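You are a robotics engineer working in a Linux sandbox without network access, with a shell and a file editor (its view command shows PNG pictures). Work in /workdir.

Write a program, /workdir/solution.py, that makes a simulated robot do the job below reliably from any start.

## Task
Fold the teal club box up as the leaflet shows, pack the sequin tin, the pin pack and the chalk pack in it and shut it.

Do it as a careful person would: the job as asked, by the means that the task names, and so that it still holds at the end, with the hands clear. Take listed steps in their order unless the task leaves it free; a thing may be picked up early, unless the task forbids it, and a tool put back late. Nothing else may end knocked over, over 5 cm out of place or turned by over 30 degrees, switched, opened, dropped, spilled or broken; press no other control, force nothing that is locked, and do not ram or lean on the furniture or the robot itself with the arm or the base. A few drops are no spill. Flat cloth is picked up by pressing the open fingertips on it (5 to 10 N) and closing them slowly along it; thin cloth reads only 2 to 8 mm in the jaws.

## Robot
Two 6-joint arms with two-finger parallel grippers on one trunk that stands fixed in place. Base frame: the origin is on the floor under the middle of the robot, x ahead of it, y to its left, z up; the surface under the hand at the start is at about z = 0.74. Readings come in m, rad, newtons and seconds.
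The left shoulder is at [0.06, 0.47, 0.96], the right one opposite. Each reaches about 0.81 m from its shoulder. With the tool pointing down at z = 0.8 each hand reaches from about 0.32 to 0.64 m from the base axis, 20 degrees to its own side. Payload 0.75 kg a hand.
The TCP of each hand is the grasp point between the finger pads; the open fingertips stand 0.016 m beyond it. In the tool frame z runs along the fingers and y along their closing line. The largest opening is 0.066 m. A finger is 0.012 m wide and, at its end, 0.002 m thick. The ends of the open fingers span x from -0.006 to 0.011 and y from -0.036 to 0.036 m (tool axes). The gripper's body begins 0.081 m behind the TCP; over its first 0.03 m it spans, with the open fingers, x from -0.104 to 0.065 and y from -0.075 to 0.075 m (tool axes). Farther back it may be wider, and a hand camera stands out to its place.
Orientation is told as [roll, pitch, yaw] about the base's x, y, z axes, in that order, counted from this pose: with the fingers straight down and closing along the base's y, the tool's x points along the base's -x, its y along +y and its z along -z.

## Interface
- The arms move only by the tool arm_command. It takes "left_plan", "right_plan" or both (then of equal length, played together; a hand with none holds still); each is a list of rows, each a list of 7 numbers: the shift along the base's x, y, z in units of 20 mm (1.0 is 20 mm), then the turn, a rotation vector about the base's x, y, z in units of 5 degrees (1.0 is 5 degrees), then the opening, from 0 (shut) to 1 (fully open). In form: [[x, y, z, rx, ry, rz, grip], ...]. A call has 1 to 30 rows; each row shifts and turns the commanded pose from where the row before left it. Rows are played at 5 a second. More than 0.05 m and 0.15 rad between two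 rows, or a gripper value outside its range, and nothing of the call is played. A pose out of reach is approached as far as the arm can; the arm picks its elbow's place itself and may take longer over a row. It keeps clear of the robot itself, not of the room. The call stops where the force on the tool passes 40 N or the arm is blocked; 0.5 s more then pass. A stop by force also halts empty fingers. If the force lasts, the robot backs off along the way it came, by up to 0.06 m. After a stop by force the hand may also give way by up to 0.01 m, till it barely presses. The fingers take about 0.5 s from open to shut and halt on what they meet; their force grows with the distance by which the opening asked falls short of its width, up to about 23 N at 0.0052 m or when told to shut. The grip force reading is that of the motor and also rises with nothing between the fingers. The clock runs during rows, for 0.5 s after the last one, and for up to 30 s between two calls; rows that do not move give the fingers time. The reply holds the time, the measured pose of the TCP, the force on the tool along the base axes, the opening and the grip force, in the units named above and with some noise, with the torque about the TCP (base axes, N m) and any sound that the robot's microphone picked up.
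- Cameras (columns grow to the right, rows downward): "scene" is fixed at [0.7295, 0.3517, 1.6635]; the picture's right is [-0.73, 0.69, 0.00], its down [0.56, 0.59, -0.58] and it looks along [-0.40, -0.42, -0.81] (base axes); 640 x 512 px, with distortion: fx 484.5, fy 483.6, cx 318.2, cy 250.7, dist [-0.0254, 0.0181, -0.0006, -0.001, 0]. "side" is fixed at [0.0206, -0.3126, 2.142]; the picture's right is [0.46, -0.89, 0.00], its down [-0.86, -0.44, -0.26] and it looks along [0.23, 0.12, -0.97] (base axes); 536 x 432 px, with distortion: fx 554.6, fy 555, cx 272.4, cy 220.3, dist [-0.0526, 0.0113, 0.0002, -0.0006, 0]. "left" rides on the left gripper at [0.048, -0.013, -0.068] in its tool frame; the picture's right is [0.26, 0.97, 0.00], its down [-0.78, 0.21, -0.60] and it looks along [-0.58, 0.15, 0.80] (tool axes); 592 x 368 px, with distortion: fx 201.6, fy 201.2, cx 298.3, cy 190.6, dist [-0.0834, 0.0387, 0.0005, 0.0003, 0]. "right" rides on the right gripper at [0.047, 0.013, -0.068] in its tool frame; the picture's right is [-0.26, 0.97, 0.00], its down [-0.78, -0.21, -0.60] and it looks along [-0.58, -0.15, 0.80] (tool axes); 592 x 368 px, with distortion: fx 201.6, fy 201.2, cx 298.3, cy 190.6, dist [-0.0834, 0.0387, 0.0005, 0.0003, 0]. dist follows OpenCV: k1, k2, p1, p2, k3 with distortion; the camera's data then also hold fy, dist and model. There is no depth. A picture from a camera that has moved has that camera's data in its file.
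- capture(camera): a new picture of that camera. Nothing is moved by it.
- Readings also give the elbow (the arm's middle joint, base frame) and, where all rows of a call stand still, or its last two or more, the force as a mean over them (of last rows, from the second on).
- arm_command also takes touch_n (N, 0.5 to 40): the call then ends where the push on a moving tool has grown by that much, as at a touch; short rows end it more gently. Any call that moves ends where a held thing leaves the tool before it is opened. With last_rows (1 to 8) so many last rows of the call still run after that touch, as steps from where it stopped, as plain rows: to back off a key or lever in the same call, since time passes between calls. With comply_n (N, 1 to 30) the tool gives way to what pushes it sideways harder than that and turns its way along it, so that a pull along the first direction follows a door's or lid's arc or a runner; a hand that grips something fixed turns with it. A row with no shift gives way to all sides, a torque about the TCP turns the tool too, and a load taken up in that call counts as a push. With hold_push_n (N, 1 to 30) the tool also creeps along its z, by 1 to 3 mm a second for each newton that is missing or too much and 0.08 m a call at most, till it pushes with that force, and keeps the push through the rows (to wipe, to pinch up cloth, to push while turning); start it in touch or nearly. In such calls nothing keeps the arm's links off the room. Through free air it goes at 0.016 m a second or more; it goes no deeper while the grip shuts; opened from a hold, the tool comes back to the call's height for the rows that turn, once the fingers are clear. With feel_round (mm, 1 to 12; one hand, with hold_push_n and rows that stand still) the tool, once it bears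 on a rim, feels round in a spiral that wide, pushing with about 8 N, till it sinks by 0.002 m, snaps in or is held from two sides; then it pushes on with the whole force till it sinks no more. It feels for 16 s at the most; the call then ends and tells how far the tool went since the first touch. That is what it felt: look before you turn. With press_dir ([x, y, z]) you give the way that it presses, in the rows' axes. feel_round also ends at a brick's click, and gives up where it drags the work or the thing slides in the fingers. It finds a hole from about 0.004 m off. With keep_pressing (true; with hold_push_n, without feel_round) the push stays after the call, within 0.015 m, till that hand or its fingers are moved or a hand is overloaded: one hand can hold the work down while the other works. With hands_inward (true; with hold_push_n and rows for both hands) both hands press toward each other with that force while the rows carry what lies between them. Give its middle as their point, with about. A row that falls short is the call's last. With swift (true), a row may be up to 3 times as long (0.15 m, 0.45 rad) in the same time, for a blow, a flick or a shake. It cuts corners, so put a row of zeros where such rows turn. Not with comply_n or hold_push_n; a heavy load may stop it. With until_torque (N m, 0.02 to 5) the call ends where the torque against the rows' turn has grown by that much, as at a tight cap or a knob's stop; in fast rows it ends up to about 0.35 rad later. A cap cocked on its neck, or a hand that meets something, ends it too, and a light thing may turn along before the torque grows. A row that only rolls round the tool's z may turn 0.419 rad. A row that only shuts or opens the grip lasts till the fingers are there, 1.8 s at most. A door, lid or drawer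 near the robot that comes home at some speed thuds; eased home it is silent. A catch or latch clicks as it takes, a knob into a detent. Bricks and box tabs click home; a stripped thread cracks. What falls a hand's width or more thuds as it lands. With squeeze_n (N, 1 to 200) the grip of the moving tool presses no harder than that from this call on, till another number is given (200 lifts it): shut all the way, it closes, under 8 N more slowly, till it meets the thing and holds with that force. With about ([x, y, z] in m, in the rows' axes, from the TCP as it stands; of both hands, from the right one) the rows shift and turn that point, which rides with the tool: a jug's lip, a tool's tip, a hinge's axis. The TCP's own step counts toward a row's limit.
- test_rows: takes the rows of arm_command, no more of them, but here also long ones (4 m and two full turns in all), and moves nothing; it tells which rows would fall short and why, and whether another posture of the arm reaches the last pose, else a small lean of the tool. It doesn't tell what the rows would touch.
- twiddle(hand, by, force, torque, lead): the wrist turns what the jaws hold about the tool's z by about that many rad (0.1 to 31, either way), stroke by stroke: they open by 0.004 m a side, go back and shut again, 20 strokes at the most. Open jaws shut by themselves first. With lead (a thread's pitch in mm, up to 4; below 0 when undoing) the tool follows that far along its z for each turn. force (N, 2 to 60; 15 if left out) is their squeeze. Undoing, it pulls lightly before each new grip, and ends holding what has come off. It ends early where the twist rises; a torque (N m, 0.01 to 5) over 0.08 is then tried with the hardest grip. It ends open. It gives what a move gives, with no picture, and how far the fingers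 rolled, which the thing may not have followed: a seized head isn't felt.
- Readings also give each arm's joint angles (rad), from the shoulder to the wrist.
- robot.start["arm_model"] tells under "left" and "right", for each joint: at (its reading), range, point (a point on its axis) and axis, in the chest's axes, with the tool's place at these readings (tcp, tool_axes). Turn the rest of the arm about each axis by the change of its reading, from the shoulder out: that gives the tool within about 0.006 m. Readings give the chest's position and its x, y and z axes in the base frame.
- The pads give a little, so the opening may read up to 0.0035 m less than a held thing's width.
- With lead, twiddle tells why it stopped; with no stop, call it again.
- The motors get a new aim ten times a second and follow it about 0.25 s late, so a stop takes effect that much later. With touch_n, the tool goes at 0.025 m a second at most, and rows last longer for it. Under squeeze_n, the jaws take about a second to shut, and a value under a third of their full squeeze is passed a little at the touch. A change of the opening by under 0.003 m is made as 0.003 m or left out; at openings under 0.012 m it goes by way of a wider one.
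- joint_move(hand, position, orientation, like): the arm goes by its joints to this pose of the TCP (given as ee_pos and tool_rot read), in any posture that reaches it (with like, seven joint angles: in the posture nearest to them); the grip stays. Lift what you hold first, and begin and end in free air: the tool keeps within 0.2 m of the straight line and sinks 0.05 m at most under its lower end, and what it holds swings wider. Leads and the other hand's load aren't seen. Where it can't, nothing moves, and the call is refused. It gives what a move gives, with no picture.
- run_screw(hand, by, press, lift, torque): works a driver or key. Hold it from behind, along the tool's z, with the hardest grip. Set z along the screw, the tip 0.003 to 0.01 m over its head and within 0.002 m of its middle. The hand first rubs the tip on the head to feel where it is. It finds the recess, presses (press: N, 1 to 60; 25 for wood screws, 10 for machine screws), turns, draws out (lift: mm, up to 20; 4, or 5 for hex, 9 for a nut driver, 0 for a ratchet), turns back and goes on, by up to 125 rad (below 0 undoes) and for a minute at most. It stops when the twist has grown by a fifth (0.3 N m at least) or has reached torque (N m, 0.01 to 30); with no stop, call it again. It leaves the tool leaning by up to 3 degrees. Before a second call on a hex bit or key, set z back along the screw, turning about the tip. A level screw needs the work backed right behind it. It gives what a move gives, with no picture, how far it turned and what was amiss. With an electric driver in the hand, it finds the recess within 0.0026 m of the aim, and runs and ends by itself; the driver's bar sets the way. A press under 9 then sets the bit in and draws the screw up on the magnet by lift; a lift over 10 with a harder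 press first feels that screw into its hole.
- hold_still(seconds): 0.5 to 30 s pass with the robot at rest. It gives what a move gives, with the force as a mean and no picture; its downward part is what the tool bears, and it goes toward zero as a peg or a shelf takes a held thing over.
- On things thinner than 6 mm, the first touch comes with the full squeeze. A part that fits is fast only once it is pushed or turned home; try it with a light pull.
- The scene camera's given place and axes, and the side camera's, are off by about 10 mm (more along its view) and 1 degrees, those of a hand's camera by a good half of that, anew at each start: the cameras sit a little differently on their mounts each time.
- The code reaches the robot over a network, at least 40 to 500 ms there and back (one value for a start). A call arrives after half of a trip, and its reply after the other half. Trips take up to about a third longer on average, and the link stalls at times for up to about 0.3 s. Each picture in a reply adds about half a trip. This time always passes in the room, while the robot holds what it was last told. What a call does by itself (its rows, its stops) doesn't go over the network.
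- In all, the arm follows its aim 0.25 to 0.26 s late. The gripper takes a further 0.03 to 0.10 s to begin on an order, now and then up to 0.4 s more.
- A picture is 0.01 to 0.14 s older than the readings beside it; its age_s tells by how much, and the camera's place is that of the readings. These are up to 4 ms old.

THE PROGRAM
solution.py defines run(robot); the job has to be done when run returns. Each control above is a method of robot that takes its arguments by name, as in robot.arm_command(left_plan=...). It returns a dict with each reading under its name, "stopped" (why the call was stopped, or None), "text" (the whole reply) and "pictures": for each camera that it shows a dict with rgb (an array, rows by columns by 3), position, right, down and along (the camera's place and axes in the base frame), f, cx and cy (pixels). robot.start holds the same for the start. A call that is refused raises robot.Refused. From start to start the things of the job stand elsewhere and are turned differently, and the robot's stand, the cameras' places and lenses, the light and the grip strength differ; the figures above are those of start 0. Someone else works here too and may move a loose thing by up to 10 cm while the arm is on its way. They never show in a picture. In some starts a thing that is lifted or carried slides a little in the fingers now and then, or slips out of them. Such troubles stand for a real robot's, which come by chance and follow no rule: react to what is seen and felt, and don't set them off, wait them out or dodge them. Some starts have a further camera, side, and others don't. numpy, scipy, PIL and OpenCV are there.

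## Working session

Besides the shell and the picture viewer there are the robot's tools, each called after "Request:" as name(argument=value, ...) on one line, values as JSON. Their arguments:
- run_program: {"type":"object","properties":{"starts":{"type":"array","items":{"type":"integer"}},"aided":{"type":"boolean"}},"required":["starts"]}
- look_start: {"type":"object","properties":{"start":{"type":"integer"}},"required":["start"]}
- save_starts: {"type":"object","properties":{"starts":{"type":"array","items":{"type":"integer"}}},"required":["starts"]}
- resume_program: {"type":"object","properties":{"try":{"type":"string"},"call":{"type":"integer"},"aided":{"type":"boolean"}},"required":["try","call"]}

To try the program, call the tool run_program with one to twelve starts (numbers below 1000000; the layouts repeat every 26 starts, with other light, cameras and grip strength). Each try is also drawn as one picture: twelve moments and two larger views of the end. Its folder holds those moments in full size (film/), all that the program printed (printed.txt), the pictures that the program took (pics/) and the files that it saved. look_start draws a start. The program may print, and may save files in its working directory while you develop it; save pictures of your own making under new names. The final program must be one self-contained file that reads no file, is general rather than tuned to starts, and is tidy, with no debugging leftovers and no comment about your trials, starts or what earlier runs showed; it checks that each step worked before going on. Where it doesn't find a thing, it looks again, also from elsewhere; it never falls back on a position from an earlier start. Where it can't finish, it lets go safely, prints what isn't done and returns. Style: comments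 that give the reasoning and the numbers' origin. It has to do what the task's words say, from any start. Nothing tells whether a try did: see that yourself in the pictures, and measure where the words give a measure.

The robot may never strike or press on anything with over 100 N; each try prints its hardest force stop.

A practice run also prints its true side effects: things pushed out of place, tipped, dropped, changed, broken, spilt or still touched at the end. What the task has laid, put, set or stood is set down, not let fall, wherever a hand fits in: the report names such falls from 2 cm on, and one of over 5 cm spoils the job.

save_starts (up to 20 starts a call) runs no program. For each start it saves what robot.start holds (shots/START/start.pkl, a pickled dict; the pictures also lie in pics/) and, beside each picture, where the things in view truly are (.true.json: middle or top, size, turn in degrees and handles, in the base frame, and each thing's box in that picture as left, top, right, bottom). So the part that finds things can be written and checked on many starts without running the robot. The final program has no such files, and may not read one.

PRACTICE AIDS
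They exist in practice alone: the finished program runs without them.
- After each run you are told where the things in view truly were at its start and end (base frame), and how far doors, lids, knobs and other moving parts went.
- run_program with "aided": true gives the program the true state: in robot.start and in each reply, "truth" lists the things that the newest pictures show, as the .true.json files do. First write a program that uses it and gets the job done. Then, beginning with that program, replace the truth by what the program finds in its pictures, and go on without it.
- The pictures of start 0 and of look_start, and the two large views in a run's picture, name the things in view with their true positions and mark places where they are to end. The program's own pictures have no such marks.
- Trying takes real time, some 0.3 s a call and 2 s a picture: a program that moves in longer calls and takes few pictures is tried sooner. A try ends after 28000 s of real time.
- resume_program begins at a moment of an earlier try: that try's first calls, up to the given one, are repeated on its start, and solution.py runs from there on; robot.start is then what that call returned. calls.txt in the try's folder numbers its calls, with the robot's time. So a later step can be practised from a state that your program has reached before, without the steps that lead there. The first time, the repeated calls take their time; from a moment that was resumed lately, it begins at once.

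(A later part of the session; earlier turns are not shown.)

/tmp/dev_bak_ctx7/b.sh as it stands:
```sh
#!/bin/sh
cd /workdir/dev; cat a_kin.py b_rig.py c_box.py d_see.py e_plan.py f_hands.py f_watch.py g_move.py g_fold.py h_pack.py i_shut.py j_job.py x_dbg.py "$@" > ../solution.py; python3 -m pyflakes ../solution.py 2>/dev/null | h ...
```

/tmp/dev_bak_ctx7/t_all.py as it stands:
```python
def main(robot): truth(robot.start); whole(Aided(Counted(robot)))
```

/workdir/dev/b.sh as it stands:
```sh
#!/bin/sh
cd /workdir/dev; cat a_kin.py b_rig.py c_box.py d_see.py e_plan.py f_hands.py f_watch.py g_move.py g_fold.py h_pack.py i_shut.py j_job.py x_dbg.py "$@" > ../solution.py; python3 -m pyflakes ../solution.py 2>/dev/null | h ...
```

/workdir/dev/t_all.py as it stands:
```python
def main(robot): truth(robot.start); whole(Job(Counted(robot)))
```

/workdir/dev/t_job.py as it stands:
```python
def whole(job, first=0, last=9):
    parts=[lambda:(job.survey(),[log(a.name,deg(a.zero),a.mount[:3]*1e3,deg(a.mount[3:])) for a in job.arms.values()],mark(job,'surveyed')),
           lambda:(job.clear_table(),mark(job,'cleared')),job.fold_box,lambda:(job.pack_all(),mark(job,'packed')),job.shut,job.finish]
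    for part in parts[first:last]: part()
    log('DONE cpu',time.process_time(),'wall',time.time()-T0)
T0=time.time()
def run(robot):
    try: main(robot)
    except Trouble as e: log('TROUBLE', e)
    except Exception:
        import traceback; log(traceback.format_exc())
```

Request:
resume_program(try="083_start1054", call=304, aided=true)

```text
start 1054: the program ran to its end; ended at 1437 s after 262 calls; force stops 0; side effects: none; picture: runs/087_start1054/film.png
truly, at the start (base frame, m): teal club box middle [0.382, -0.096, 0.741], turned 35.0 degrees; sequin tin middle [0.339, -0.393, 0.75], turned -114.0 degrees; teal club box inside top [0.381, -0.095, 0.743], turned 35.0 degrees; pin pack middle [0.393, -0.5, 0.75], turned -18.0 degrees; chalk pack middle [0.284, 0.257, 0.749], turned -58.0 degrees; teal club box back wall middle [0.321, -0.01, 0.741], turned to -0.0 degrees (shut 90.0, open 0.0); teal club box lid middle [0.262, 0.072, 0.741], turned to -0.0 degrees (shut 90.0, open 0.0); teal club box left back ear middle [0.231, -0.075, 0.741], turned to 0.0 degrees (shut 90.0, open 0.0); teal club box left lid wing middle [0.179, 0.016, 0.741], turned to 0.0 degrees (shut 90.0, open 0.0); teal club box right back ear middle [0.411, 0.054, 0.741], turned to 0.0 degrees (shut 90.0, open 0.0); teal club box right lid wing middle [0.342, 0.133, 0.741], turned to 0.0 degrees (shut 90.0, open 0.0); teal club box lid flap middle [0.207, 0.15, 0.741], turned to 0.0 degrees (shut 90.0, open 0.0); teal club box left side middle [0.292, -0.16, 0.741], turned to 0.0 degrees (shut 90.0, open 0.0); teal club box left front ear middle [0.354, -0.248, 0.741], turned to -0.0 degrees (shut 90.0, open 0.0); teal club box right side middle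 [0.472, -0.032, 0.741], turned to -0.0 degrees (shut 90.0, open 0.0); teal club box inner wall middle [0.475, -0.227, 0.741], turned to -0.0 degrees (shut 90.0, open 0.0)
truly, at the end (base frame, m): teal club box middle [0.398, 0.002, 0.741], turned 4.0 degrees; teal club box inside top [0.398, 0.004, 0.743], turned 4.0 degrees; pin pack middle [0.428, 0.029, 0.753], turned -176.0 degrees; chalk pack middle [0.399, -0.026, 0.752], turned 3.0 degrees; white lead middle [0.38, 0.503, 0.743]; teal club box wall top middle [0.403, -0.076, 0.79], turned to 80.5 degrees (shut 90.0, open 0.0); teal club box left front ear middle [0.346, -0.08, 0.766], turned to 89.6 degrees (shut 90.0, open 0.0); teal club box front wall middle [0.404, -0.079, 0.766], turned to 89.5 degrees (shut 90.0, open 0.0); teal club box inner wall middle [0.403, -0.072, 0.767], turned to 98.5 degrees (shut 90.0, open 0.0); teal club box back wall middle [0.393, 0.085, 0.766], turned to 87.5 degrees (shut 90.0, open 0.0); teal club box left back ear middle [0.334, 0.077, 0.766], turned to 89.4 degrees (shut 90.0, open 0.0); teal club box lid flap middle [0.403, -0.068, 0.763], turned to 84.8 degrees (shut 90.0, open 0.0); teal club box right back ear middle [0.453, 0.085, 0.766], turned to 89.4 degrees (shut 90.0, open 0.0); teal club box left side middle [0.312, -0.003, 0.766], turned to 89.7 degrees (shut 90.0, open 0.0); teal club box left lid wing middle [0.316, 0.002, 0.768], turned to 89.4 degrees (shut 90.0, open 0.0); teal club box lid middle [0.398, 0.009, 0.786], turned to 94.9 degrees (shut 90.0, open 0.0)
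truly, parts that move: teal club box back wall turns from 90 (shut) to 0 (open) degrees: -0 at the start, -0.7 to 90.6 on the way, 87.5 at the end; teal club box lid turns from 90 (shut) to 0 (open) degrees: -0 at the start, -0.6 to 94.9 on the way, 94.9 at the end; teal club box left back ear turns from 90 (shut) to 0 (open) degrees: 0 at the start, 0 to 90.1 on the way, 89.4 at the end; teal club box left lid wing turns from 90 (shut) to 0 (open) degrees: 0 at the start, 0 to 153.9 on the way, 89.4 at the end; teal club box right back ear turns from 90 (shut) to 0 (open) degrees: 0 at the start, 0 to 94 on the way, 89.4 at the end; teal club box right lid wing turns from 90 (shut) to 0 (open) degrees: 0 at the start, 0 to 157.6 on the way, 91.3 at the end; teal club box lid flap turns from 90 (shut) to 0 (open) degrees: 0 at the start, 0 to 117.6 on the way, 84.8 at the end; teal club box left side turns from 90 (shut) to 0 (open) degrees: 0 at the start, 0 to 90.2 on the way, 89.7 at the end
```

```bash
cd /workdir/dev; cut -c1-150 ../runs/087_start1054/out.txt | grep -v "^fit\|^confirm\|^item"
```

```text
(np.float64(0.0007548509256375458), '/workdir/runs/083_start1054/front.ckpt')
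move 820s r tip -86.2 25.0 27.7 | miss -0.8 0.4 2.7 | F 2 2 -1 |  | box 415.8 -122.6 7.5 0.0
box c317 832s q94 417 -132 6.4 (1 -9 -0.9)  front 89 top 83 inner 98 rs 91 rfe 90 rbe 94 ls 90 lfe 90 lbe 87
pair 141 294 1.9 right 1.0 0.9 65.36
hold 841s l tip 1.0 103.3 1.7 | miss -0.9 0.6 -1.4 | F 1 -1 18 | 
tilt 856s r tip -85.4 3.0 92.0 | miss 0.1 2.0 1.6 | F -1 -3 1 | 47.5 0.4 90.2 89.9 | box 412.2 -96.2 7.3 48.0
box c335 875s q96 416 -130 6.8 (1 -9 -1.2)  back 19 lid 0
pair 3 312 1.86 left 1.0 0.91 38.94
hold 885s r tip -27.1 -10.3 0.3 | miss -1.7 -1.7 -2.8 | F -0 0 19 |  | box 414.6 -121.0 8.0 0.0
back 903s l tip 11.7 11.1 202.9 | miss -0.3 -0.6 -2.3 | F -3 5 -1 | 90.5 21.3
box c350 915s q93 418 -130 7.2 (3 -9 -0.9)  back 37 lid 0/6
=== mark back call 350 915s
pair 10 1050 0.43 left 1.0 0.05 29.71
hold 930s r tip -15.3 139.8 0.2 | miss 0.8 -1.7 -2.8 | F 1 0 20 |  | box 412.5 -107.0 7.7 38.0
touch 937s l tip -14.3 301.1 -0.3 | miss -0.9 2.3 -0.3 | F -2 18 2 | 
lift 941s l tip -14.3 289.7 27.9 | miss -0.7 -3.0 2.6 | F 0 13 7 | 
dwell 954s l tip -16.8 249.0 26.7 | miss -2.7 -4.4 1.3 | F 1 5 1 | 117.6
box c371 974s q89 416 -130 6.6 (4 -23 -1.0) ROCKED flap 66
pair 6 891 0.56 left 0.92 0.8 18.14
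hold 994s r tip -41.0 217.4 0.0 | miss -1.4 -0.2 -3.0 | F 1 2 20 | 
touch 1004s l tip 127.0 227.1 -0.5 | miss 0.5 2.7 -0.5 | F 17 0 2 | 
lift 1008s l tip 116.3 227.7 26.2 | miss -1.2 1.9 1.4 | F 14 4 6 | 
dwell 1024s l tip 58.4 224.5 13.4 | miss -6.9 -1.9 -0.6 | F 1 0 3 | 157.6
box c394 1047s q86 415 -130 6.6 (4 -23 -0.6) ROCKED rw 91
pair 10 1940 -2.07 left 0.57 -0.07 16.09
hold 1058s r tip 48.4 142.2 -0.2 | miss 1.3 -0.7 -3.2 | F 2 2 21 |  | box 413.8 -108.5 7.8 35.0
touch 1078s l tip -117.6 193.7 -0.9 | miss 0.3 2.7 -0.8 | F -17 6 0 | 
lift 1082s l tip -110.8 194.2 21.7 | miss -1.9 2.4 -2.8 | F -14 5 3 | 
dwell 1098s l tip -52.4 191.2 14.1 | miss 4.2 0.7 0.4 | F -2 -1 3 | 153.9
box c417 1120s q91 418 -130 6.8 (4 -24 -1.2) ROCKED lw 91
=== mark wings call 417 1120s
hold 1138s r tip 43.6 -9.6 -0.2 | miss -2.0 1.0 -3.2 | F 0 1 17 |  | box 416.0 -120.0 7.9 0.0
box c429 1147s q94 417 -131 6.6 (2 -13 1.0)  
move 1162s r tip -83.3 24.7 22.8 | miss 1.4 -3.4 -2.2 | F -2 -3 1 |  | box 398.4 3.2 3.9 0.0
box c441 1173s q94 402 -7 2.7 (1 15 -0.2)  
grip sequin tin 48.7 8.6 1188s r tip -92.1 -399.5 2.4 | miss -3.1 0.1 -2.5 | F -1 1 3 | 
down 1201s r tip -33.9 11.3 8.3 | miss 0.8 -0.9 0.3 | F 0 0 -0 | 
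box c467 1214s q93 402 -7 2.8 (4 -10 -1.0)  
grip pin pack 41.2 6.7 1229s r tip -47.5 -509.8 3.1 | miss -2.1 -0.1 -1.9 | F 1 -0 2 | 
down 1246s r tip 35.6 13.8 6.9 | miss -0.8 -1.0 -1.1 | F -2 -1 0 | 
box c495 1261s q93 402 -7 2.7 (4 -10 -1.0)  
grip chalk pack 35.6 7.1 1277s l tip 79.3 319.7 4.7 | miss -0.8 1.1 -0.3 | F -1 0 2 | 
down 1298s l tip 2.0 -36.4 6.8 | miss -0.4 2.1 -1.2 | F -2 2 -1 | 
box c522 1310s q93 402 -7 2.7 (3 -10 -1.0)  
=== mark packed call 522 1310s
pair 3 8 1.48 left 0.48 1.0 122.87
stop 1318s r tip 1.0 -101.6 32.3 | miss 0.0 -1.6 -1.2 | F -2 -1 1 | 
sweep 1330s l tip 4.8 164.1 143.6 | miss -0.9 -1.9 4.2 | F -0 1 -2 | 52.5 8.4 67.7
sweep 1333s l tip 1.7 77.2 142.0 | miss -2.5 -1.4 0.9 | F -1 2 1 | 80.9 12.2 67.7
sweep 1336s l tip 1.9 28.6 102.5 | miss -1.5 -0.6 0.4 | F -1 2 2 | 90.6 39.2 67.7 | box 398.3 1.7 3.9 0.0
sweep 1339s l tip 0.4 13.3 78.2 | miss -2.8 -0.9 -1.0 | F -1 2 2 | 90.5 64.1 67.7
box c537 1352s q92 402 -9 2.9 (3 -11 -1.1)  back 92 lid 63 flap 70 lbe 81/90
take 1362s r tip 0.9 -95.2 85.5 | miss -0.3 1.7 1.3 | F 0 1 0 | 
stop 1375s l tip 4.3 80.5 43.5 | miss -0.1 1.2 -0.0 | F -0 2 1 | 
tuck 1378s r tip 1.4 -71.8 75.9 | miss -0.1 -0.5 2.2 | F -2 -4 1 | 
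tuck 1380s r tip 0.8 -76.5 52.3 | miss -0.8 0.2 0.4 | F 2 -1 -1 | 
box c555 1405s q86 407 -6 3.1 (8 -9 -0.7)  back 89 lid 96 flap 86 rs 96/90 lbe 82/89
box c564 1428s q90 405 -7 3.1 (6 -10 -0.8)  back 89 lid 96 flap 86
DONE cpu 50.54 wall 904.97
```

```bash
cd /workdir/dev; ./b.sh t_job.py t_all.py; du -sh ../runs; df -h /workdir | tail -1
```

```text
8.3G	../runs
/dev/vda        252G  9.8G   72G  12% /
```

Request:
run_program(starts=[1069,1072,1073,1074,1075,1076,1077,1078,1079,1080,1081,1082], aided=true)

```text
start 1069: the program ran to its end; ended at 1573 s after 578 calls; force stops 0; side effects: none; picture: runs/088_start1069/film.png
truly, at the start (base frame, m): teal club box middle [0.417, -0.182, 0.741], turned 0.0 degrees; sequin tin middle [0.318, -0.48, 0.75], turned -141.0 degrees; teal club box inside top [0.417, -0.18, 0.743], turned 0.0 degrees; pin pack middle [0.408, -0.44, 0.75], turned 154.0 degrees; chalk pack middle [0.496, 0.279, 0.749], turned -112.0 degrees; teal club box left lid wing middle [0.318, 0.028, 0.741], turned to 0.0 degrees (shut 90.0, open 0.0); teal club box left back ear middle [0.307, -0.076, 0.741], turned to 0.0 degrees (shut 90.0, open 0.0); teal club box lid middle [0.418, 0.024, 0.741], turned to 0.0 degrees (shut 90.0, open 0.0); teal club box back wall middle [0.418, -0.076, 0.741], turned to -0.0 degrees (shut 90.0, open 0.0); teal club box lid flap middle [0.419, 0.12, 0.741], turned to 0.0 degrees (shut 90.0, open 0.0); teal club box left side middle [0.307, -0.182, 0.741], turned to 0.0 degrees (shut 90.0, open 0.0); teal club box right lid wing middle [0.519, 0.027, 0.741], turned to 0.0 degrees (shut 90.0, open 0.0); teal club box right back ear middle [0.528, -0.077, 0.741], turned to 0.0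 degrees (shut 90.0, open 0.0); teal club box left front ear middle [0.306, -0.289, 0.741], turned to -0.0 degrees (shut 90.0, open 0.0); teal club box inner wall middle [0.417, -0.342, 0.741], turned to 0.0 degrees (shut 90.0, open 0.0); teal club box wall top middle [0.417, -0.315, 0.741], turned to -0.0 degrees (shut 90.0, open 0.0)
truly, at the end (base frame, m): teal club box middle [0.409, -0.01, 0.741], turned 2.0 degrees; sequin tin middle [0.368, 0.01, 0.753], turned 5.0 degrees; teal club box inside top [0.409, -0.008, 0.743], turned 2.0 degrees; pin pack middle [0.437, 0.016, 0.753], turned 2.0 degrees; chalk pack middle [0.414, -0.039, 0.752], turned -178.0 degrees; white lead middle [0.43, 0.453, 0.743]; white plug middle [0.409, 0.549, 0.746], turned 0.0 degrees; white plug middle [0.451, 0.549, 0.746], turned 0.0 degrees; teal club box wall top middle [0.412, -0.088, 0.79], turned to 80.7 degrees (shut 90.0, open 0.0); teal club box left front ear middle [0.355, -0.09, 0.766], turned to 89.6 degrees (shut 90.0, open 0.0); teal club box front wall middle [0.412, -0.091, 0.766], turned to 89.5 degrees (shut 90.0, open 0.0); teal club box inner wall middle [0.412, -0.084, 0.767], turned to 98.3 degrees (shut 90.0, open 0.0); teal club box back wall middle [0.406, 0.073, 0.766], turned to 87.6 degrees (shut 90.0, open 0.0); teal club box left back ear middle [0.346, 0.067, 0.766], turned to 89.4 degrees (shut 90.0, open 0.0); teal club box lid flap middle [0.412, -0.08, 0.763], turned to 84.8 degrees (shut 90.0, open 0.0); teal club box right front ear middle [0.469, -0.086, 0.766], turned to 89.6 degrees (shut 90.0, open 0.0)
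truly, parts that move: teal club box left lid wing turns from 90 (shut) to 0 (open) degrees: 0 at the start, 0 to 163.3 on the way, 95 at the end; teal club box left back ear turns from 90 (shut) to 0 (open) degrees: 0 at the start, -34.8 to 157.6 on the way, 89.4 at the end; teal club box lid turns from 90 (shut) to 0 (open) degrees: 0 at the start, -0.8 to 94.9 on the way, 94.9 at the end; teal club box back wall turns from 90 (shut) to 0 (open) degrees: -0 at the start, -0.4 to 90.6 on the way, 87.6 at the end; teal club box lid flap turns from 90 (shut) to 0 (open) degrees: 0 at the start, 0 to 120.1 on the way, 84.8 at the end; teal club box left side turns from 90 (shut) to 0 (open) degrees: 0 at the start, 0 to 148.2 on the way, 89.7 at the end; teal club box right lid wing turns from 90 (shut) to 0 (open) degrees: 0 at the start, 0 to 160.7 on the way, 93.5 at the end; teal club box right back ear turns from 90 (shut) to 0 (open) degrees: 0 at the start, -38 to 170.9 on the way, 89.4 at the end

start 1072: the program ran to its end; ended at 1655 s after 597 calls; force stops 0; side effects: none; picture: runs/088_start1072/film.png
truly, at the start (base frame, m): teal club box middle [0.354, -0.23, 0.741], turned 9.0 degrees; sequin tin middle [0.244, -0.599, 0.75], turned -111.0 degrees; teal club box inside top [0.354, -0.229, 0.743], turned 9.0 degrees; pin pack middle [0.48, -0.476, 0.75], turned -53.0 degrees; chalk pack middle [0.343, 0.277, 0.749], turned -100.0 degrees; teal club box inner wall middle [0.381, -0.388, 0.741], turned to 0.0 degrees (shut 90.0, open 0.0); teal club box wall top middle [0.376, -0.362, 0.741], turned to -0.0 degrees (shut 90.0, open 0.0); teal club box front wall middle [0.372, -0.335, 0.741], turned to -0.0 degrees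 (shut 90.0, open 0.0); teal club box left front ear middle [0.263, -0.354, 0.741], turned to -0.0 degrees (shut 90.0, open 0.0); teal club box right front ear middle [0.481, -0.318, 0.741], turned to -0.0 degrees (shut 90.0, open 0.0); teal club box lid middle [0.321, -0.027, 0.741], turned to 0.0 degrees (shut 90.0, open 0.0); teal club box left side middle [0.245, -0.248, 0.741], turned to 0.0 degrees (shut 90.0, open 0.0); teal club box left lid wing middle [0.221, -0.04, 0.741], turned to 0.0 degrees (shut 90.0, open 0.0); teal club box lid flap middle [0.305, 0.068, 0.741], turned to 0.0 degrees (shut 90.0, open 0.0); teal club box back wall middle [0.337, -0.126, 0.741], turned to -0.0 degrees (shut 90.0, open 0.0); teal club box right lid wing middle [0.42, -0.007, 0.741], turned to 0.0 degrees (shut 90.0, open 0.0)
truly, at the end (base frame, m): teal club box middle [0.403, 0.001, 0.741], turned 3.0 degrees; sequin tin middle [0.362, 0.021, 0.753], turned 44.0 degrees; teal club box inside top [0.403, 0.003, 0.743], turned 3.0 degrees; pin pack middle [0.434, 0.026, 0.753], turned 4.0 degrees; chalk pack middle [0.404, -0.028, 0.752], turned -177.0 degrees; white lead middle [0.33, 0.453, 0.743]; white plug middle [0.351, 0.549, 0.746], turned 0.0 degrees; white plug middle [0.309, 0.549, 0.746], turned 0.0 degrees; teal club box wall top middle [0.408, -0.077, 0.79], turned to 80.7 degrees (shut 90.0, open 0.0); teal club box left front ear middle [0.351, -0.081, 0.765], turned to 89.6 degrees (shut 90.0, open 0.0); teal club box back wall middle [0.399, 0.084, 0.766], turned to 87.5 degrees (shut 90.0, open 0.0); teal club box left back ear middle [0.34, 0.076, 0.765], turned to 89.4 degrees (shut 90.0, open 0.0); teal club box front wall middle [0.408, -0.081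, 0.766], turned to 89.5 degrees (shut 90.0, open 0.0); teal club box inner wall middle [0.408, -0.074, 0.767], turned to 98.3 degrees (shut 90.0, open 0.0); teal club box lid flap middle [0.408, -0.069, 0.763], turned to 84.8 degrees (shut 90.0, open 0.0); teal club box right back ear middle [0.458, 0.083, 0.766], turned to 89.4 degrees (shut 90.0, open 0.0)
truly, parts that move: teal club box inner wall turns from 90 (shut) to 0 (open) degrees: 0 at the start, -0.1 to 109.7 on the way, 98.3 at the end; teal club box wall top turns from 90 (shut) to 0 (open) degrees: -0 at the start, -0 to 97.9 on the way, 80.7 at the end; teal club box front wall turns from 90 (shut) to 0 (open) degrees: -0 at the start, -0 to 95.1 on the way, 89.5 at the end; teal club box left front ear turns from 90 (shut) to 0 (open) degrees: -0 at the start, -35.5 to 148.7 on the way, 89.6 at the end; teal club box right front ear turns from 90 (shut) to 0 (open) degrees: -0 at the start, -33.3 to 140.7 on the way, 89.6 at the end; teal club box lid turns from 90 (shut) to 0 (open) degrees: 0 at the start, -0.6 to 94.9 on the way, 94.9 at the end; teal club box left side turns from 90 (shut) to 0 (open) degrees: 0 at the start, 0 to 148.4 on the way, 90.3 at the end; teal club box left lid wing turns from 90 (shut) to 0 (open) degrees: 0 at the start, 0 to 155.4 on the way, 90.7 at the end

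start 1073: the program ran to its end; ended at 1495 s after 588 calls; force stops 0; side effects: none; picture: runs/088_start1073/film.png
truly, at the start (base frame, m): teal club box middle [0.445, -0.173, 0.741], turned 13.0 degrees; sequin tin middle [0.477, -0.425, 0.75], turned -114.0 degrees; teal club box inside top [0.444, -0.171, 0.743], turned 13.0 degrees; pin pack middle [0.299, -0.409, 0.75], turned -139.0 degrees; chalk pack middle [0.424, 0.232, 0.749], turned 143.0 degrees; teal club box left lid wing middle [0.298, 0.007, 0.741], turned to 0.0 degrees (shut 90.0, open 0.0); teal club box left back ear middle [0.313, -0.096, 0.741], turned to 0.0 degrees (shut 90.0, open 0.0); teal club box lid middle [0.397, 0.028, 0.741], turned to 0.0 degrees (shut 90.0, open 0.0); teal club box back wall middle [0.42, -0.07, 0.741], turned to -0.0 degrees (shut 90.0, open 0.0); teal club box lid flap middle [0.374, 0.121, 0.741], turned to 0.0 degrees (shut 90.0, open 0.0); teal club box left side middle [0.337, -0.199, 0.741], turned to 0.0 degrees (shut 90.0, open 0.0); teal club box right lid wing middle [0.494, 0.054, 0.741], turned to 0.0 degrees (shut 90.0, open 0.0); teal club box right back ear middle [0.528, -0.045, 0.741], turned to 0.0 degrees (shut 90.0, open 0.0); teal club box left front ear middle [0.362, -0.303, 0.741], turned to -0.0 degrees (shut 90.0, open 0.0); teal club box inner wall middle [0.482, -0.329, 0.741], turned to 0.0 degrees (shut 90.0, open 0.0); teal club box wall top middle [0.476, -0.302, 0.741], turned to -0.0 degrees (shut 90.0, open 0.0)
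truly, at the end (base frame, m): teal club box middle [0.396, -0.011, 0.741], turned 2.0 degrees; teal club box inside top [0.396, -0.009, 0.743], turned 2.0 degrees; pin pack middle [0.429, 0.013, 0.753], turned 2.0 degrees; chalk pack middle [0.395, -0.041, 0.752], turned -178.0 degrees; white lead middle [0.38, 0.453, 0.743]; white plug middle [0.401, 0.549, 0.746], turned 0.0 degrees; teal club box wall top middle [0.398, -0.089, 0.79], turned to 80.4 degrees (shut 90.0, open 0.0); teal club box left front ear middle [0.341, -0.091, 0.766], turned to 89.6 degrees (shut 90.0, open 0.0); teal club box front wall middle [0.398, -0.092, 0.766], turned to 89.5 degrees (shut 90.0, open 0.0); teal club box inner wall middle [0.398, -0.085, 0.767], turned to 98.6 degrees (shut 90.0, open 0.0); teal club box lid flap middle [0.398, -0.081, 0.763], turned to 84.8 degrees (shut 90.0, open 0.0); teal club box back wall middle [0.393, 0.072, 0.766], turned to 87.5 degrees (shut 90.0, open 0.0); teal club box left back ear middle [0.334, 0.066, 0.766], turned to 89.5 degrees (shut 90.0, open 0.0); teal club box right front ear middle [0.455, -0.087, 0.766], turned to 89.6 degrees (shut 90.0, open 0.0); teal club box right back ear middle [0.453, 0.07, 0.766], turned to 89.5 degrees (shut 90.0, open 0.0); teal club box left side middle [0.309, -0.013, 0.766], turned to 89.7 degrees (shut 90.0, open 0.0)
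truly, parts that move: teal club box left lid wing turns from 90 (shut) to 0 (open) degrees: 0 at the start, 0 to 157.6 on the way, 91.5 at the end; teal club box left back ear turns from 90 (shut) to 0 (open) degrees: 0 at the start, -45.1 to 168.1 on the way, 89.5 at the end; teal club box lid turns from 90 (shut) to 0 (open) degrees: 0 at the start, -0.7 to 94.9 on the way, 94.9 at the end; teal club box back wall turns from 90 (shut) to 0 (open) degrees: -0 at the start, -1 to 90.7 on the way, 87.5 at the end; teal club box lid flap turns from 90 (shut) to 0 (open) degrees: 0 at the start, 0 to 115.6 on the way, 84.8 at the end; teal club box left side turns from 90 (shut) to 0 (open) degrees: 0 at the start, 0 to 150.8 on the way, 89.7 at the end; teal club box right lid wing turns from 90 (shut) to 0 (open) degrees: 0 at the start, 0 to 158.9 on the way, 92.4 at the end; teal club box right back ear turns from 90 (shut) to 0 (open) degrees: 0 at the start, -40.9 to 172 on the way, 89.5 at the end

start 1074: the program ran to its end; ended at 1778 s after 687 calls; force stops 0; side effects: none; picture: runs/088_start1074/film.png
truly, at the start (base frame, m): teal club box middle [0.466, -0.147, 0.741], turned -7.0 degrees; sequin tin middle [0.489, -0.496, 0.75], turned -100.0 degrees; teal club box inside top [0.466, -0.146, 0.743], turned -7.0 degrees; pin pack middle [0.622, -0.356, 0.75], turned -166.0 degrees; chalk pack middle [0.445, 0.271, 0.749], turned -140.0 degrees; teal club box left front ear middle [0.343, -0.24, 0.741], turned to -0.0 degrees (shut 90.0, open 0.0); teal club box wall top middle [0.449, -0.279, 0.741], turned to -0.0 degrees (shut 90.0, open 0.0); teal club box inner wall middle [0.445, -0.306, 0.741], turned to 0.0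 degrees (shut 90.0, open 0.0); teal club box front wall middle [0.452, -0.252, 0.741], turned to -0.0 degrees (shut 90.0, open 0.0); teal club box left back ear middle [0.37, -0.029, 0.741], turned to 0.0 degrees (shut 90.0, open 0.0); teal club box left side middle [0.356, -0.133, 0.741], turned to 0.0 degrees (shut 90.0, open 0.0); teal club box left lid wing middle [0.393, 0.073, 0.741], turned to 0.0 degrees (shut 90.0, open 0.0); teal club box right front ear middle [0.562, -0.268, 0.741], turned to -0.0 degrees (shut 90.0, open 0.0); teal club box back wall middle [0.48, -0.042, 0.741], turned to -0.0 degrees (shut 90.0, open 0.0); teal club box lid middle [0.493, 0.057, 0.741], turned to 0.0 degrees (shut 90.0, open 0.0); teal club box right side middle [0.576, -0.162, 0.741], turned to 0.0 degrees (shut 90.0, open 0.0)
truly, at the end (base frame, m): teal club box middle [0.401, -0.007, 0.741], turned 3.0 degrees; sequin tin middle [0.361, 0.013, 0.753], turned 3.0 degrees; teal club box inside top [0.401, -0.005, 0.743], turned 3.0 degrees; pin pack middle [0.434, 0.019, 0.753], turned -178.0 degrees; chalk pack middle [0.4, -0.035, 0.752], turned 3.0 degrees; white lead middle [0.48, 0.503, 0.743]; teal club box wall top middle [0.404, -0.085, 0.79], turned to 80.4 degrees (shut 90.0, open 0.0); teal club box left front ear middle [0.347, -0.087, 0.766], turned to 89.6 degrees (shut 90.0, open 0.0); teal club box front wall middle [0.404, -0.088, 0.766], turned to 89.5 degrees (shut 90.0, open 0.0); teal club box inner wall middle [0.404, -0.081, 0.767], turned to 98.6 degrees (shut 90.0, open 0.0); teal club box back wall middle [0.397, 0.076, 0.766], turned to 87.5 degrees (shut 90.0, open 0.0); teal club box left back ear middle [0.338, 0.069, 0.765], turned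 to 89.4 degrees (shut 90.0, open 0.0); teal club box lid flap middle [0.404, -0.077, 0.763], turned to 84.8 degrees (shut 90.0, open 0.0); teal club box right front ear middle [0.462, -0.082, 0.766], turned to 89.6 degrees (shut 90.0, open 0.0); teal club box right back ear middle [0.457, 0.075, 0.766], turned to 89.4 degrees (shut 90.0, open 0.0); teal club box left side middle [0.314, -0.01, 0.766], turned to 89.9 degrees (shut 90.0, open 0.0)
truly, parts that move: teal club box left front ear turns from 90 (shut) to 0 (open) degrees: -0 at the start, -66.3 to 141.2 on the way, 89.6 at the end; teal club box wall top turns from 90 (shut) to 0 (open) degrees: -0 at the start, -0 to 97.6 on the way, 80.4 at the end; teal club box inner wall turns from 90 (shut) to 0 (open) degrees: 0 at the start, -0.4 to 110.6 on the way, 98.6 at the end; teal club box front wall turns from 90 (shut) to 0 (open) degrees: -0 at the start, -0 to 94.4 on the way, 89.5 at the end; teal club box left back ear turns from 90 (shut) to 0 (open) degrees: 0 at the start, -66.2 to 159.5 on the way, 89.4 at the end; teal club box left side turns from 90 (shut) to 0 (open) degrees: 0 at the start, 0 to 157 on the way, 89.9 at the end; teal club box left lid wing turns from 90 (shut) to 0 (open) degrees: 0 at the start, -0.2 to 157.1 on the way, 91 at the end; teal club box right front ear turns from 90 (shut) to 0 (open) degrees: -0 at the start, -40.3 to 138.3 on the way, 89.6 at the end
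Looking again, since the fingers do not get round the chalk pack.
Looking again, since the fingertip slipped over the edge.
Looking again, since the fingertip slipped over the edge.

start 1075: the program ran to its end; ended at 1876 s after 661 calls; force stops 0; side effects: none; picture: runs/088_start1075/film.png
truly, at the start (base frame, m): teal club box middle [0.43, -0.153, 0.741], turned 31.0 degrees; sequin tin middle [0.602, -0.491, 0.75], turned 77.0 degrees; teal club box inside top [0.429, -0.151, 0.743], turned 31.0 degrees; pin pack middle [0.386, -0.476, 0.75], turned -101.0 degrees; chalk pack middle [0.604, 0.278, 0.749], turned -52.0 degrees; teal club box left lid wing middle [0.236, -0.026, 0.741], turned to 0.0 degrees (shut 90.0, open 0.0); teal club box lid middle [0.323, 0.024, 0.741], turned to -0.0 degrees (shut 90.0, open 0.0); teal club box back wall middle [0.375, -0.062, 0.741], turned to -0.0 degrees (shut 90.0, open 0.0); teal club box left back ear middle [0.281, -0.12, 0.741], turned to 0.0 degrees (shut 90.0, open 0.0); teal club box lid flap middle [0.273, 0.105, 0.741], turned to 0.0 degrees (shut 90.0, open 0.0); teal club box right lid wing middle [0.407, 0.078, 0.741], turned to 0.0 degrees (shut 90.0, open 0.0); teal club box right back ear middle [0.47, -0.005, 0.741], turned to 0.0 degrees (shut 90.0, open 0.0); teal club box left side middle [0.336, -0.21, 0.741], turned to 0.0 degrees (shut 90.0, open 0.0); teal club box left front ear middle [0.392, -0.302, 0.741], turned to -0.0 degrees (shut 90.0, open 0.0); teal club box right side middle [0.525, -0.095, 0.741], turned to -0.0 degrees (shut 90.0, open 0.0); teal club box inner wall middle [0.514, -0.289, 0.741], turned to 0.0 degrees (shut 90.0, open 0.0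)
truly, at the end (base frame, m): teal club box middle [0.4, -0.003, 0.741], turned 3.0 degrees; sequin tin middle [0.364, 0.016, 0.753], turned -178.0 degrees; teal club box inside top [0.4, -0.001, 0.743], turned 3.0 degrees; pin pack middle [0.431, 0.024, 0.753], turned 4.0 degrees; chalk pack middle [0.404, -0.029, 0.752], turned 4.0 degrees; white lead middle [0.43, 0.503, 0.743]; white plug middle [0.409, 0.599, 0.746], turned 0.0 degrees; white plug middle [0.451, 0.599, 0.746], turned 0.0 degrees; teal club box wall top middle [0.405, -0.081, 0.79], turned to 80.1 degrees (shut 90.0, open 0.0); teal club box left front ear middle [0.347, -0.085, 0.766], turned to 89.6 degrees (shut 90.0, open 0.0); teal club box front wall middle [0.405, -0.085, 0.766], turned to 89.5 degrees (shut 90.0, open 0.0); teal club box back wall middle [0.395, 0.08, 0.766], turned to 87.6 degrees (shut 90.0, open 0.0); teal club box left back ear middle [0.336, 0.072, 0.766], turned to 89.4 degrees (shut 90.0, open 0.0); teal club box inner wall middle [0.404, -0.078, 0.767], turned to 99.0 degrees (shut 90.0, open 0.0); teal club box lid flap middle [0.404, -0.073, 0.763], turned to 84.8 degrees (shut 90.0, open 0.0); teal club box right back ear middle [0.454, 0.079, 0.765], turned to 89.5 degrees (shut 90.0, open 0.0)
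truly, parts that move: teal club box left lid wing turns from 90 (shut) to 0 (open) degrees: 0 at the start, 0 to 167 on the way, 97.1 at the end; teal club box lid turns from 90 (shut) to 0 (open) degrees: -0 at the start, -0.6 to 94.9 on the way, 94.9 at the end; teal club box back wall turns from 90 (shut) to 0 (open) degrees: -0 at the start, -1.2 to 90.6 on the way, 87.6 at the end; teal club box left back ear turns from 90 (shut) to 0 (open) degrees: 0 at the start, -51.7 to 157.1 on the way, 89.4 at the end; teal club box lid flap turns from 90 (shut) to 0 (open) degrees: 0 at the start, 0 to 120 on the way, 84.8 at the end; teal club box right lid wing turns from 90 (shut) to 0 (open) degrees: 0 at the start, 0 to 159.6 on the way, 92.7 at the end; teal club box right back ear turns from 90 (shut) to 0 (open) degrees: 0 at the start, -55.8 to 172 on the way, 89.5 at the end; teal club box left side turns from 90 (shut) to 0 (open) degrees: 0 at the start, 0 to 152.6 on the way, 89.8 at the end
Looking again, since the fingertip slipped over the edge.
Looking again, since the fingertip slipped over the edge.
Looking again, since the fingertip slipped over the edge.
Looking again, since the fingertip slipped over the edge.

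start 1076: the program ran to its end; ended at 1545 s after 587 calls; force stops 0; side effects: none; picture: runs/088_start1076/film.png
truly, at the start (base frame, m): teal club box middle [0.433, -0.139, 0.741], turned 27.0 degrees; sequin tin middle [0.537, -0.448, 0.75], turned -21.0 degrees; teal club box inside top [0.432, -0.137, 0.743], turned 27.0 degrees; pin pack middle [0.362, -0.539, 0.75], turned 160.0 degrees; chalk pack middle [0.32, 0.252, 0.749], turned 148.0 degrees; teal club box lid middle [0.339, 0.045, 0.741], turned to 0.0 degrees (shut 90.0, open 0.0); teal club box back wall middle [0.385, -0.045, 0.741], turned to -0.0 degrees (shut 90.0, open 0.0); teal club box left lid wing middle [0.248, 0.002, 0.741], turned to 0.0 degrees (shut 90.0, open 0.0); teal club box right lid wing middle [0.427, 0.093, 0.741], turned to 0.0 degrees (shut 90.0, open 0.0); teal club box left back ear middle [0.287, -0.096, 0.741], turned to 0.0 degrees (shut 90.0, open 0.0); teal club box lid flap middle [0.295, 0.13, 0.741], turned to 0.0 degrees (shut 90.0, open 0.0); teal club box right back ear middle [0.483, 0.005, 0.741], turned to 0.0 degrees (shut 90.0, open 0.0); teal club box left side middle [0.335, -0.189, 0.741], turned to 0.0 degrees (shut 90.0, open 0.0); teal club box right side middle [0.532, -0.088, 0.741], turned to 0.0 degrees (shut 90.0, open 0.0); teal club box left front ear middle [0.384, -0.285, 0.741], turned to -0.0 degrees (shut 90.0, open 0.0); teal club box wall top middle [0.494, -0.257, 0.741], turned to -0.0 degrees (shut 90.0, open 0.0)
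truly, at the end (base frame, m): teal club box middle [0.401, -0.003, 0.741], turned 2.0 degrees; sequin tin middle [0.363, 0.017, 0.753], turned 3.0 degrees; teal club box inside top [0.401, -0.001, 0.743], turned 2.0 degrees; pin pack middle [0.436, 0.022, 0.753], turned -178.0 degrees; chalk pack middle [0.398, -0.034, 0.752], turned 3.0 degrees; teal club box wall top middle [0.404, -0.081, 0.79], turned to 80.4 degrees (shut 90.0, open 0.0); teal club box left front ear middle [0.347, -0.083, 0.765], turned to 89.6 degrees (shut 90.0, open 0.0); teal club box front wall middle [0.404, -0.084, 0.766], turned to 89.5 degrees (shut 90.0, open 0.0); teal club box inner wall middle [0.404, -0.077, 0.767], turned to 98.6 degrees (shut 90.0, open 0.0); teal club box back wall middle [0.397, 0.08, 0.766], turned to 87.6 degrees (shut 90.0, open 0.0); teal club box left back ear middle [0.338, 0.073, 0.765], turned to 89.5 degrees (shut 90.0, open 0.0); teal club box lid flap middle [0.404, -0.073, 0.763], turned to 84.8 degrees (shut 90.0, open 0.0); teal club box right front ear middle [0.462, -0.078, 0.766], turned to 89.6 degrees (shut 90.0, open 0.0); teal club box right back ear middle [0.457, 0.078, 0.766], turned to 89.4 degrees (shut 90.0, open 0.0); teal club box left side middle [0.315, -0.006, 0.766], turned to 90.5 degrees (shut 90.0, open 0.0); teal club box left lid wing middle [0.32, -0.001, 0.768], turned to 93.5 degrees (shut 90.0, open 0.0)
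truly, parts that move: teal club box lid turns from 90 (shut) to 0 (open) degrees: 0 at the start, -0.8 to 94.9 on the way, 94.9 at the end; teal club box back wall turns from 90 (shut) to 0 (open) degrees: -0 at the start, -0.5 to 90.6 on the way, 87.6 at the end; teal club box left lid wing turns from 90 (shut) to 0 (open) degrees: 0 at the start, 0 to 160.7 on the way, 93.5 at the end; teal club box right lid wing turns from 90 (shut) to 0 (open) degrees: 0 at the start, 0 to 161.9 on the way, 94.1 at the end; teal club box left back ear turns from 90 (shut) to 0 (open) degrees: 0 at the start, -38.8 to 157.3 on the way, 89.5 at the end; teal club box lid flap turns from 90 (shut) to 0 (open) degrees: 0 at the start, 0 to 119.5 on the way, 84.8 at the end; teal club box right back ear turns from 90 (shut) to 0 (open) degrees: 0 at the start, -40.9 to 164.4 on the way, 89.4 at the end; teal club box left side turns from 90 (shut) to 0 (open) degrees: 0 at the start, 0 to 149.2 on the way, 90.5 at the end

start 1077: the program ran to its end; ended at 1438 s after 545 calls; force stops 0; side effects: none; picture: runs/088_start1077/film.png
truly, at the start (base frame, m): teal club box middle [0.353, -0.105, 0.741], turned -17.0 degrees; sequin tin middle [0.466, -0.498, 0.75], turned 90.0 degrees; teal club box inside top [0.354, -0.103, 0.743], turned -17.0 degrees; pin pack middle [0.321, -0.419, 0.75], turned 35.0 degrees; chalk pack middle [0.334, 0.286, 0.749], turned 1.0 degrees; teal club box left back ear middle [0.278, 0.028, 0.741], turned to 0.0 degrees (shut 90.0, open 0.0); teal club box left side middle [0.247, -0.073, 0.741], turned to 0.0 degrees (shut 90.0, open 0.0); teal club box back wall middle [0.384, -0.004, 0.741], turned to -0.0 degrees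 (shut 90.0, open 0.0); teal club box left lid wing middle [0.318, 0.125, 0.741], turned to 0.0 degrees (shut 90.0, open 0.0); teal club box left front ear middle [0.216, -0.176, 0.741], turned to -0.0 degrees (shut 90.0, open 0.0); teal club box lid middle [0.413, 0.093, 0.741], turned to 0.0 degrees (shut 90.0, open 0.0); teal club box front wall middle [0.323, -0.206, 0.741], turned to -0.0 degrees (shut 90.0, open 0.0); teal club box right back ear middle [0.489, -0.036, 0.741], turned to 0.0 degrees (shut 90.0, open 0.0); teal club box right side middle [0.459, -0.137, 0.741], turned to 0.0 degrees (shut 90.0, open 0.0); teal club box wall top middle [0.315, -0.232, 0.741], turned to -0.0 degrees (shut 90.0, open 0.0); teal club box inner wall middle [0.307, -0.258, 0.741], turned to 0.0 degrees (shut 90.0, open 0.0)
truly, at the end (base frame, m): teal club box middle [0.398, -0.019, 0.741], turned 3.0 degrees; sequin tin middle [0.361, -0.002, 0.753], turned -177.0 degrees; teal club box inside top [0.398, -0.017, 0.743], turned 3.0 degrees; pin pack middle [0.427, 0.005, 0.753], turned -177.0 degrees; chalk pack middle [0.398, -0.052, 0.752], turned -178.0 degrees; white lead middle [0.38, 0.503, 0.743]; white plug middle [0.359, 0.599, 0.746], turned 0.0 degrees; teal club box wall top middle [0.403, -0.097, 0.79], turned to 80.9 degrees (shut 90.0, open 0.0); teal club box left front ear middle [0.346, -0.1, 0.766], turned to 89.6 degrees (shut 90.0, open 0.0); teal club box front wall middle [0.403, -0.101, 0.766], turned to 89.5 degrees (shut 90.0, open 0.0); teal club box inner wall middle [0.403, -0.094, 0.767], turned to 98.1 degrees (shut 90.0, open 0.0); teal club box lid flap middle [0.402, -0.089, 0.763], turned to 84.8 degrees (shut 90.0, open 0.0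); teal club box right front ear middle [0.46, -0.094, 0.766], turned to 89.6 degrees (shut 90.0, open 0.0); teal club box back wall middle [0.394, 0.064, 0.766], turned to 87.5 degrees (shut 90.0, open 0.0); teal club box left back ear middle [0.334, 0.056, 0.766], turned to 89.4 degrees (shut 90.0, open 0.0); teal club box right back ear middle [0.453, 0.063, 0.766], turned to 89.4 degrees (shut 90.0, open 0.0)
truly, parts that move: teal club box left back ear turns from 90 (shut) to 0 (open) degrees: 0 at the start, -42.5 to 158.1 on the way, 89.4 at the end; teal club box left side turns from 90 (shut) to 0 (open) degrees: 0 at the start, 0 to 150.1 on the way, 89.9 at the end; teal club box back wall turns from 90 (shut) to 0 (open) degrees: -0 at the start, -1.2 to 90.5 on the way, 87.5 at the end; teal club box left lid wing turns from 90 (shut) to 0 (open) degrees: 0 at the start, 0 to 156.7 on the way, 91.1 at the end; teal club box left front ear turns from 90 (shut) to 0 (open) degrees: -0 at the start, -42.6 to 143.7 on the way, 89.6 at the end; teal club box lid turns from 90 (shut) to 0 (open) degrees: 0 at the start, -0.7 to 94.9 on the way, 94.9 at the end; teal club box front wall turns from 90 (shut) to 0 (open) degrees: -0 at the start, -0 to 94.1 on the way, 89.5 at the end; teal club box right back ear turns from 90 (shut) to 0 (open) degrees: 0 at the start, -32.1 to 160.4 on the way, 89.4 at the end
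Looking again, since the chalk pack is not gripped across its width.

start 1078: the program ran to its end; ended at 1505 s after 586 calls; force stops 0; side effects: none; picture: runs/088_start1078/film.png
truly, at the start (base frame, m): teal club box middle [0.361, -0.132, 0.741], turned 23.0 degrees; sequin tin middle [0.287, -0.431, 0.75], turned 0.0 degrees; teal club box inside top [0.36, -0.131, 0.743], turned 23.0 degrees; pin pack middle [0.585, -0.394, 0.75], turned 94.0 degrees; chalk pack middle [0.422, 0.32, 0.749], turned -76.0 degrees; teal club box back wall middle [0.32, -0.035, 0.741], turned to -0.0 degrees (shut 90.0, open 0.0); teal club box lid middle [0.281, 0.058, 0.741], turned to -0.0 degrees (shut 90.0, open 0.0); teal club box left lid wing middle [0.187, 0.022, 0.741], turned to 0.0 degrees (shut 90.0, open 0.0); teal club box left back ear middle [0.218, -0.078, 0.741], turned to 0.0 degrees (shut 90.0, open 0.0); teal club box right lid wing middle [0.372, 0.1, 0.741], turned to 0.0 degrees (shut 90.0, open 0.0); teal club box right back ear middle [0.422, 0.008, 0.741], turned to 0.0 degrees (shut 90.0, open 0.0); teal club box lid flap middle [0.243, 0.146, 0.741], turned to 0.0 degrees (shut 90.0, open 0.0); teal club box left front ear middle [0.301, -0.274, 0.741], turned to -0.0 degrees (shut 90.0, open 0.0); teal club box wall top middle [0.413, -0.255, 0.741], turned to -0.0 degrees (shut 90.0, open 0.0); teal club box front wall middle [0.402, -0.23, 0.741], turned to -0.0 degrees (shut 90.0, open 0.0); teal club box inner wall middle [0.423, -0.28, 0.741], turned to -0.0 degrees (shut 90.0, open 0.0)
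truly, at the end (base frame, m): teal club box middle [0.408, -0.008, 0.741], turned 2.0 degrees; sequin tin middle [0.364, 0.011, 0.753], turned -177.0 degrees; teal club box inside top [0.408, -0.006, 0.743], turned 2.0 degrees; pin pack middle [0.44, 0.018, 0.753], turned -179.0 degrees; chalk pack middle [0.409, -0.035, 0.752], turned 2.0 degrees; white lead middle [0.38, 0.503, 0.743]; white plug middle [0.359, 0.599, 0.746], turned 0.0 degrees; white plug middle [0.401, 0.599, 0.746], turned 0.0 degrees; teal club box wall top middle [0.41, -0.086, 0.79], turned to 80.5 degrees (shut 90.0, open 0.0); teal club box left front ear middle [0.353, -0.088, 0.765], turned to 89.6 degrees (shut 90.0, open 0.0); teal club box front wall middle [0.41, -0.09, 0.766], turned to 89.5 degrees (shut 90.0, open 0.0); teal club box inner wall middle [0.41, -0.082, 0.767], turned to 98.6 degrees (shut 90.0, open 0.0); teal club box left back ear middle [0.346, 0.069, 0.765], turned to 89.4 degrees (shut 90.0, open 0.0); teal club box back wall middle [0.405, 0.075, 0.766], turned to 87.5 degrees (shut 90.0, open 0.0); teal club box lid flap middle [0.41, -0.078, 0.763], turned to 84.8 degrees (shut 90.0, open 0.0); teal club box right front ear middle [0.467, -0.084, 0.766], turned to 89.6 degrees (shut 90.0, open 0.0)
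truly, parts that move: teal club box back wall turns from 90 (shut) to 0 (open) degrees: -0 at the start, -0.2 to 90.6 on the way, 87.5 at the end; teal club box lid turns from 90 (shut) to 0 (open) degrees: -0 at the start, -0.6 to 94.9 on the way, 94.9 at the end; teal club box left lid wing turns from 90 (shut) to 0 (open) degrees: 0 at the start, 0 to 159.9 on the way, 92.5 at the end; teal club box left back ear turns from 90 (shut) to 0 (open) degrees: 0 at the start, -27.9 to 155.5 on the way, 89.4 at the end; teal club box right lid wing turns from 90 (shut) to 0 (open) degrees: 0 at the start, 0 to 159.1 on the way, 92.3 at the end; teal club box right back ear turns from 90 (shut) to 0 (open) degrees: 0 at the start, -38.1 to 166.4 on the way, 89.4 at the end; teal club box lid flap turns from 90 (shut) to 0 (open) degrees: 0 at the start, 0 to 118.5 on the way, 84.8 at the end; teal club box left front ear turns from 90 (shut) to 0 (open) degrees: -0 at the start, -27.9 to 145.4 on the way, 89.6 at the end

start 1079: the program ran to its end; ended at 1541 s after 569 calls; force stops 0; side effects: none; picture: runs/088_start1079/film.png
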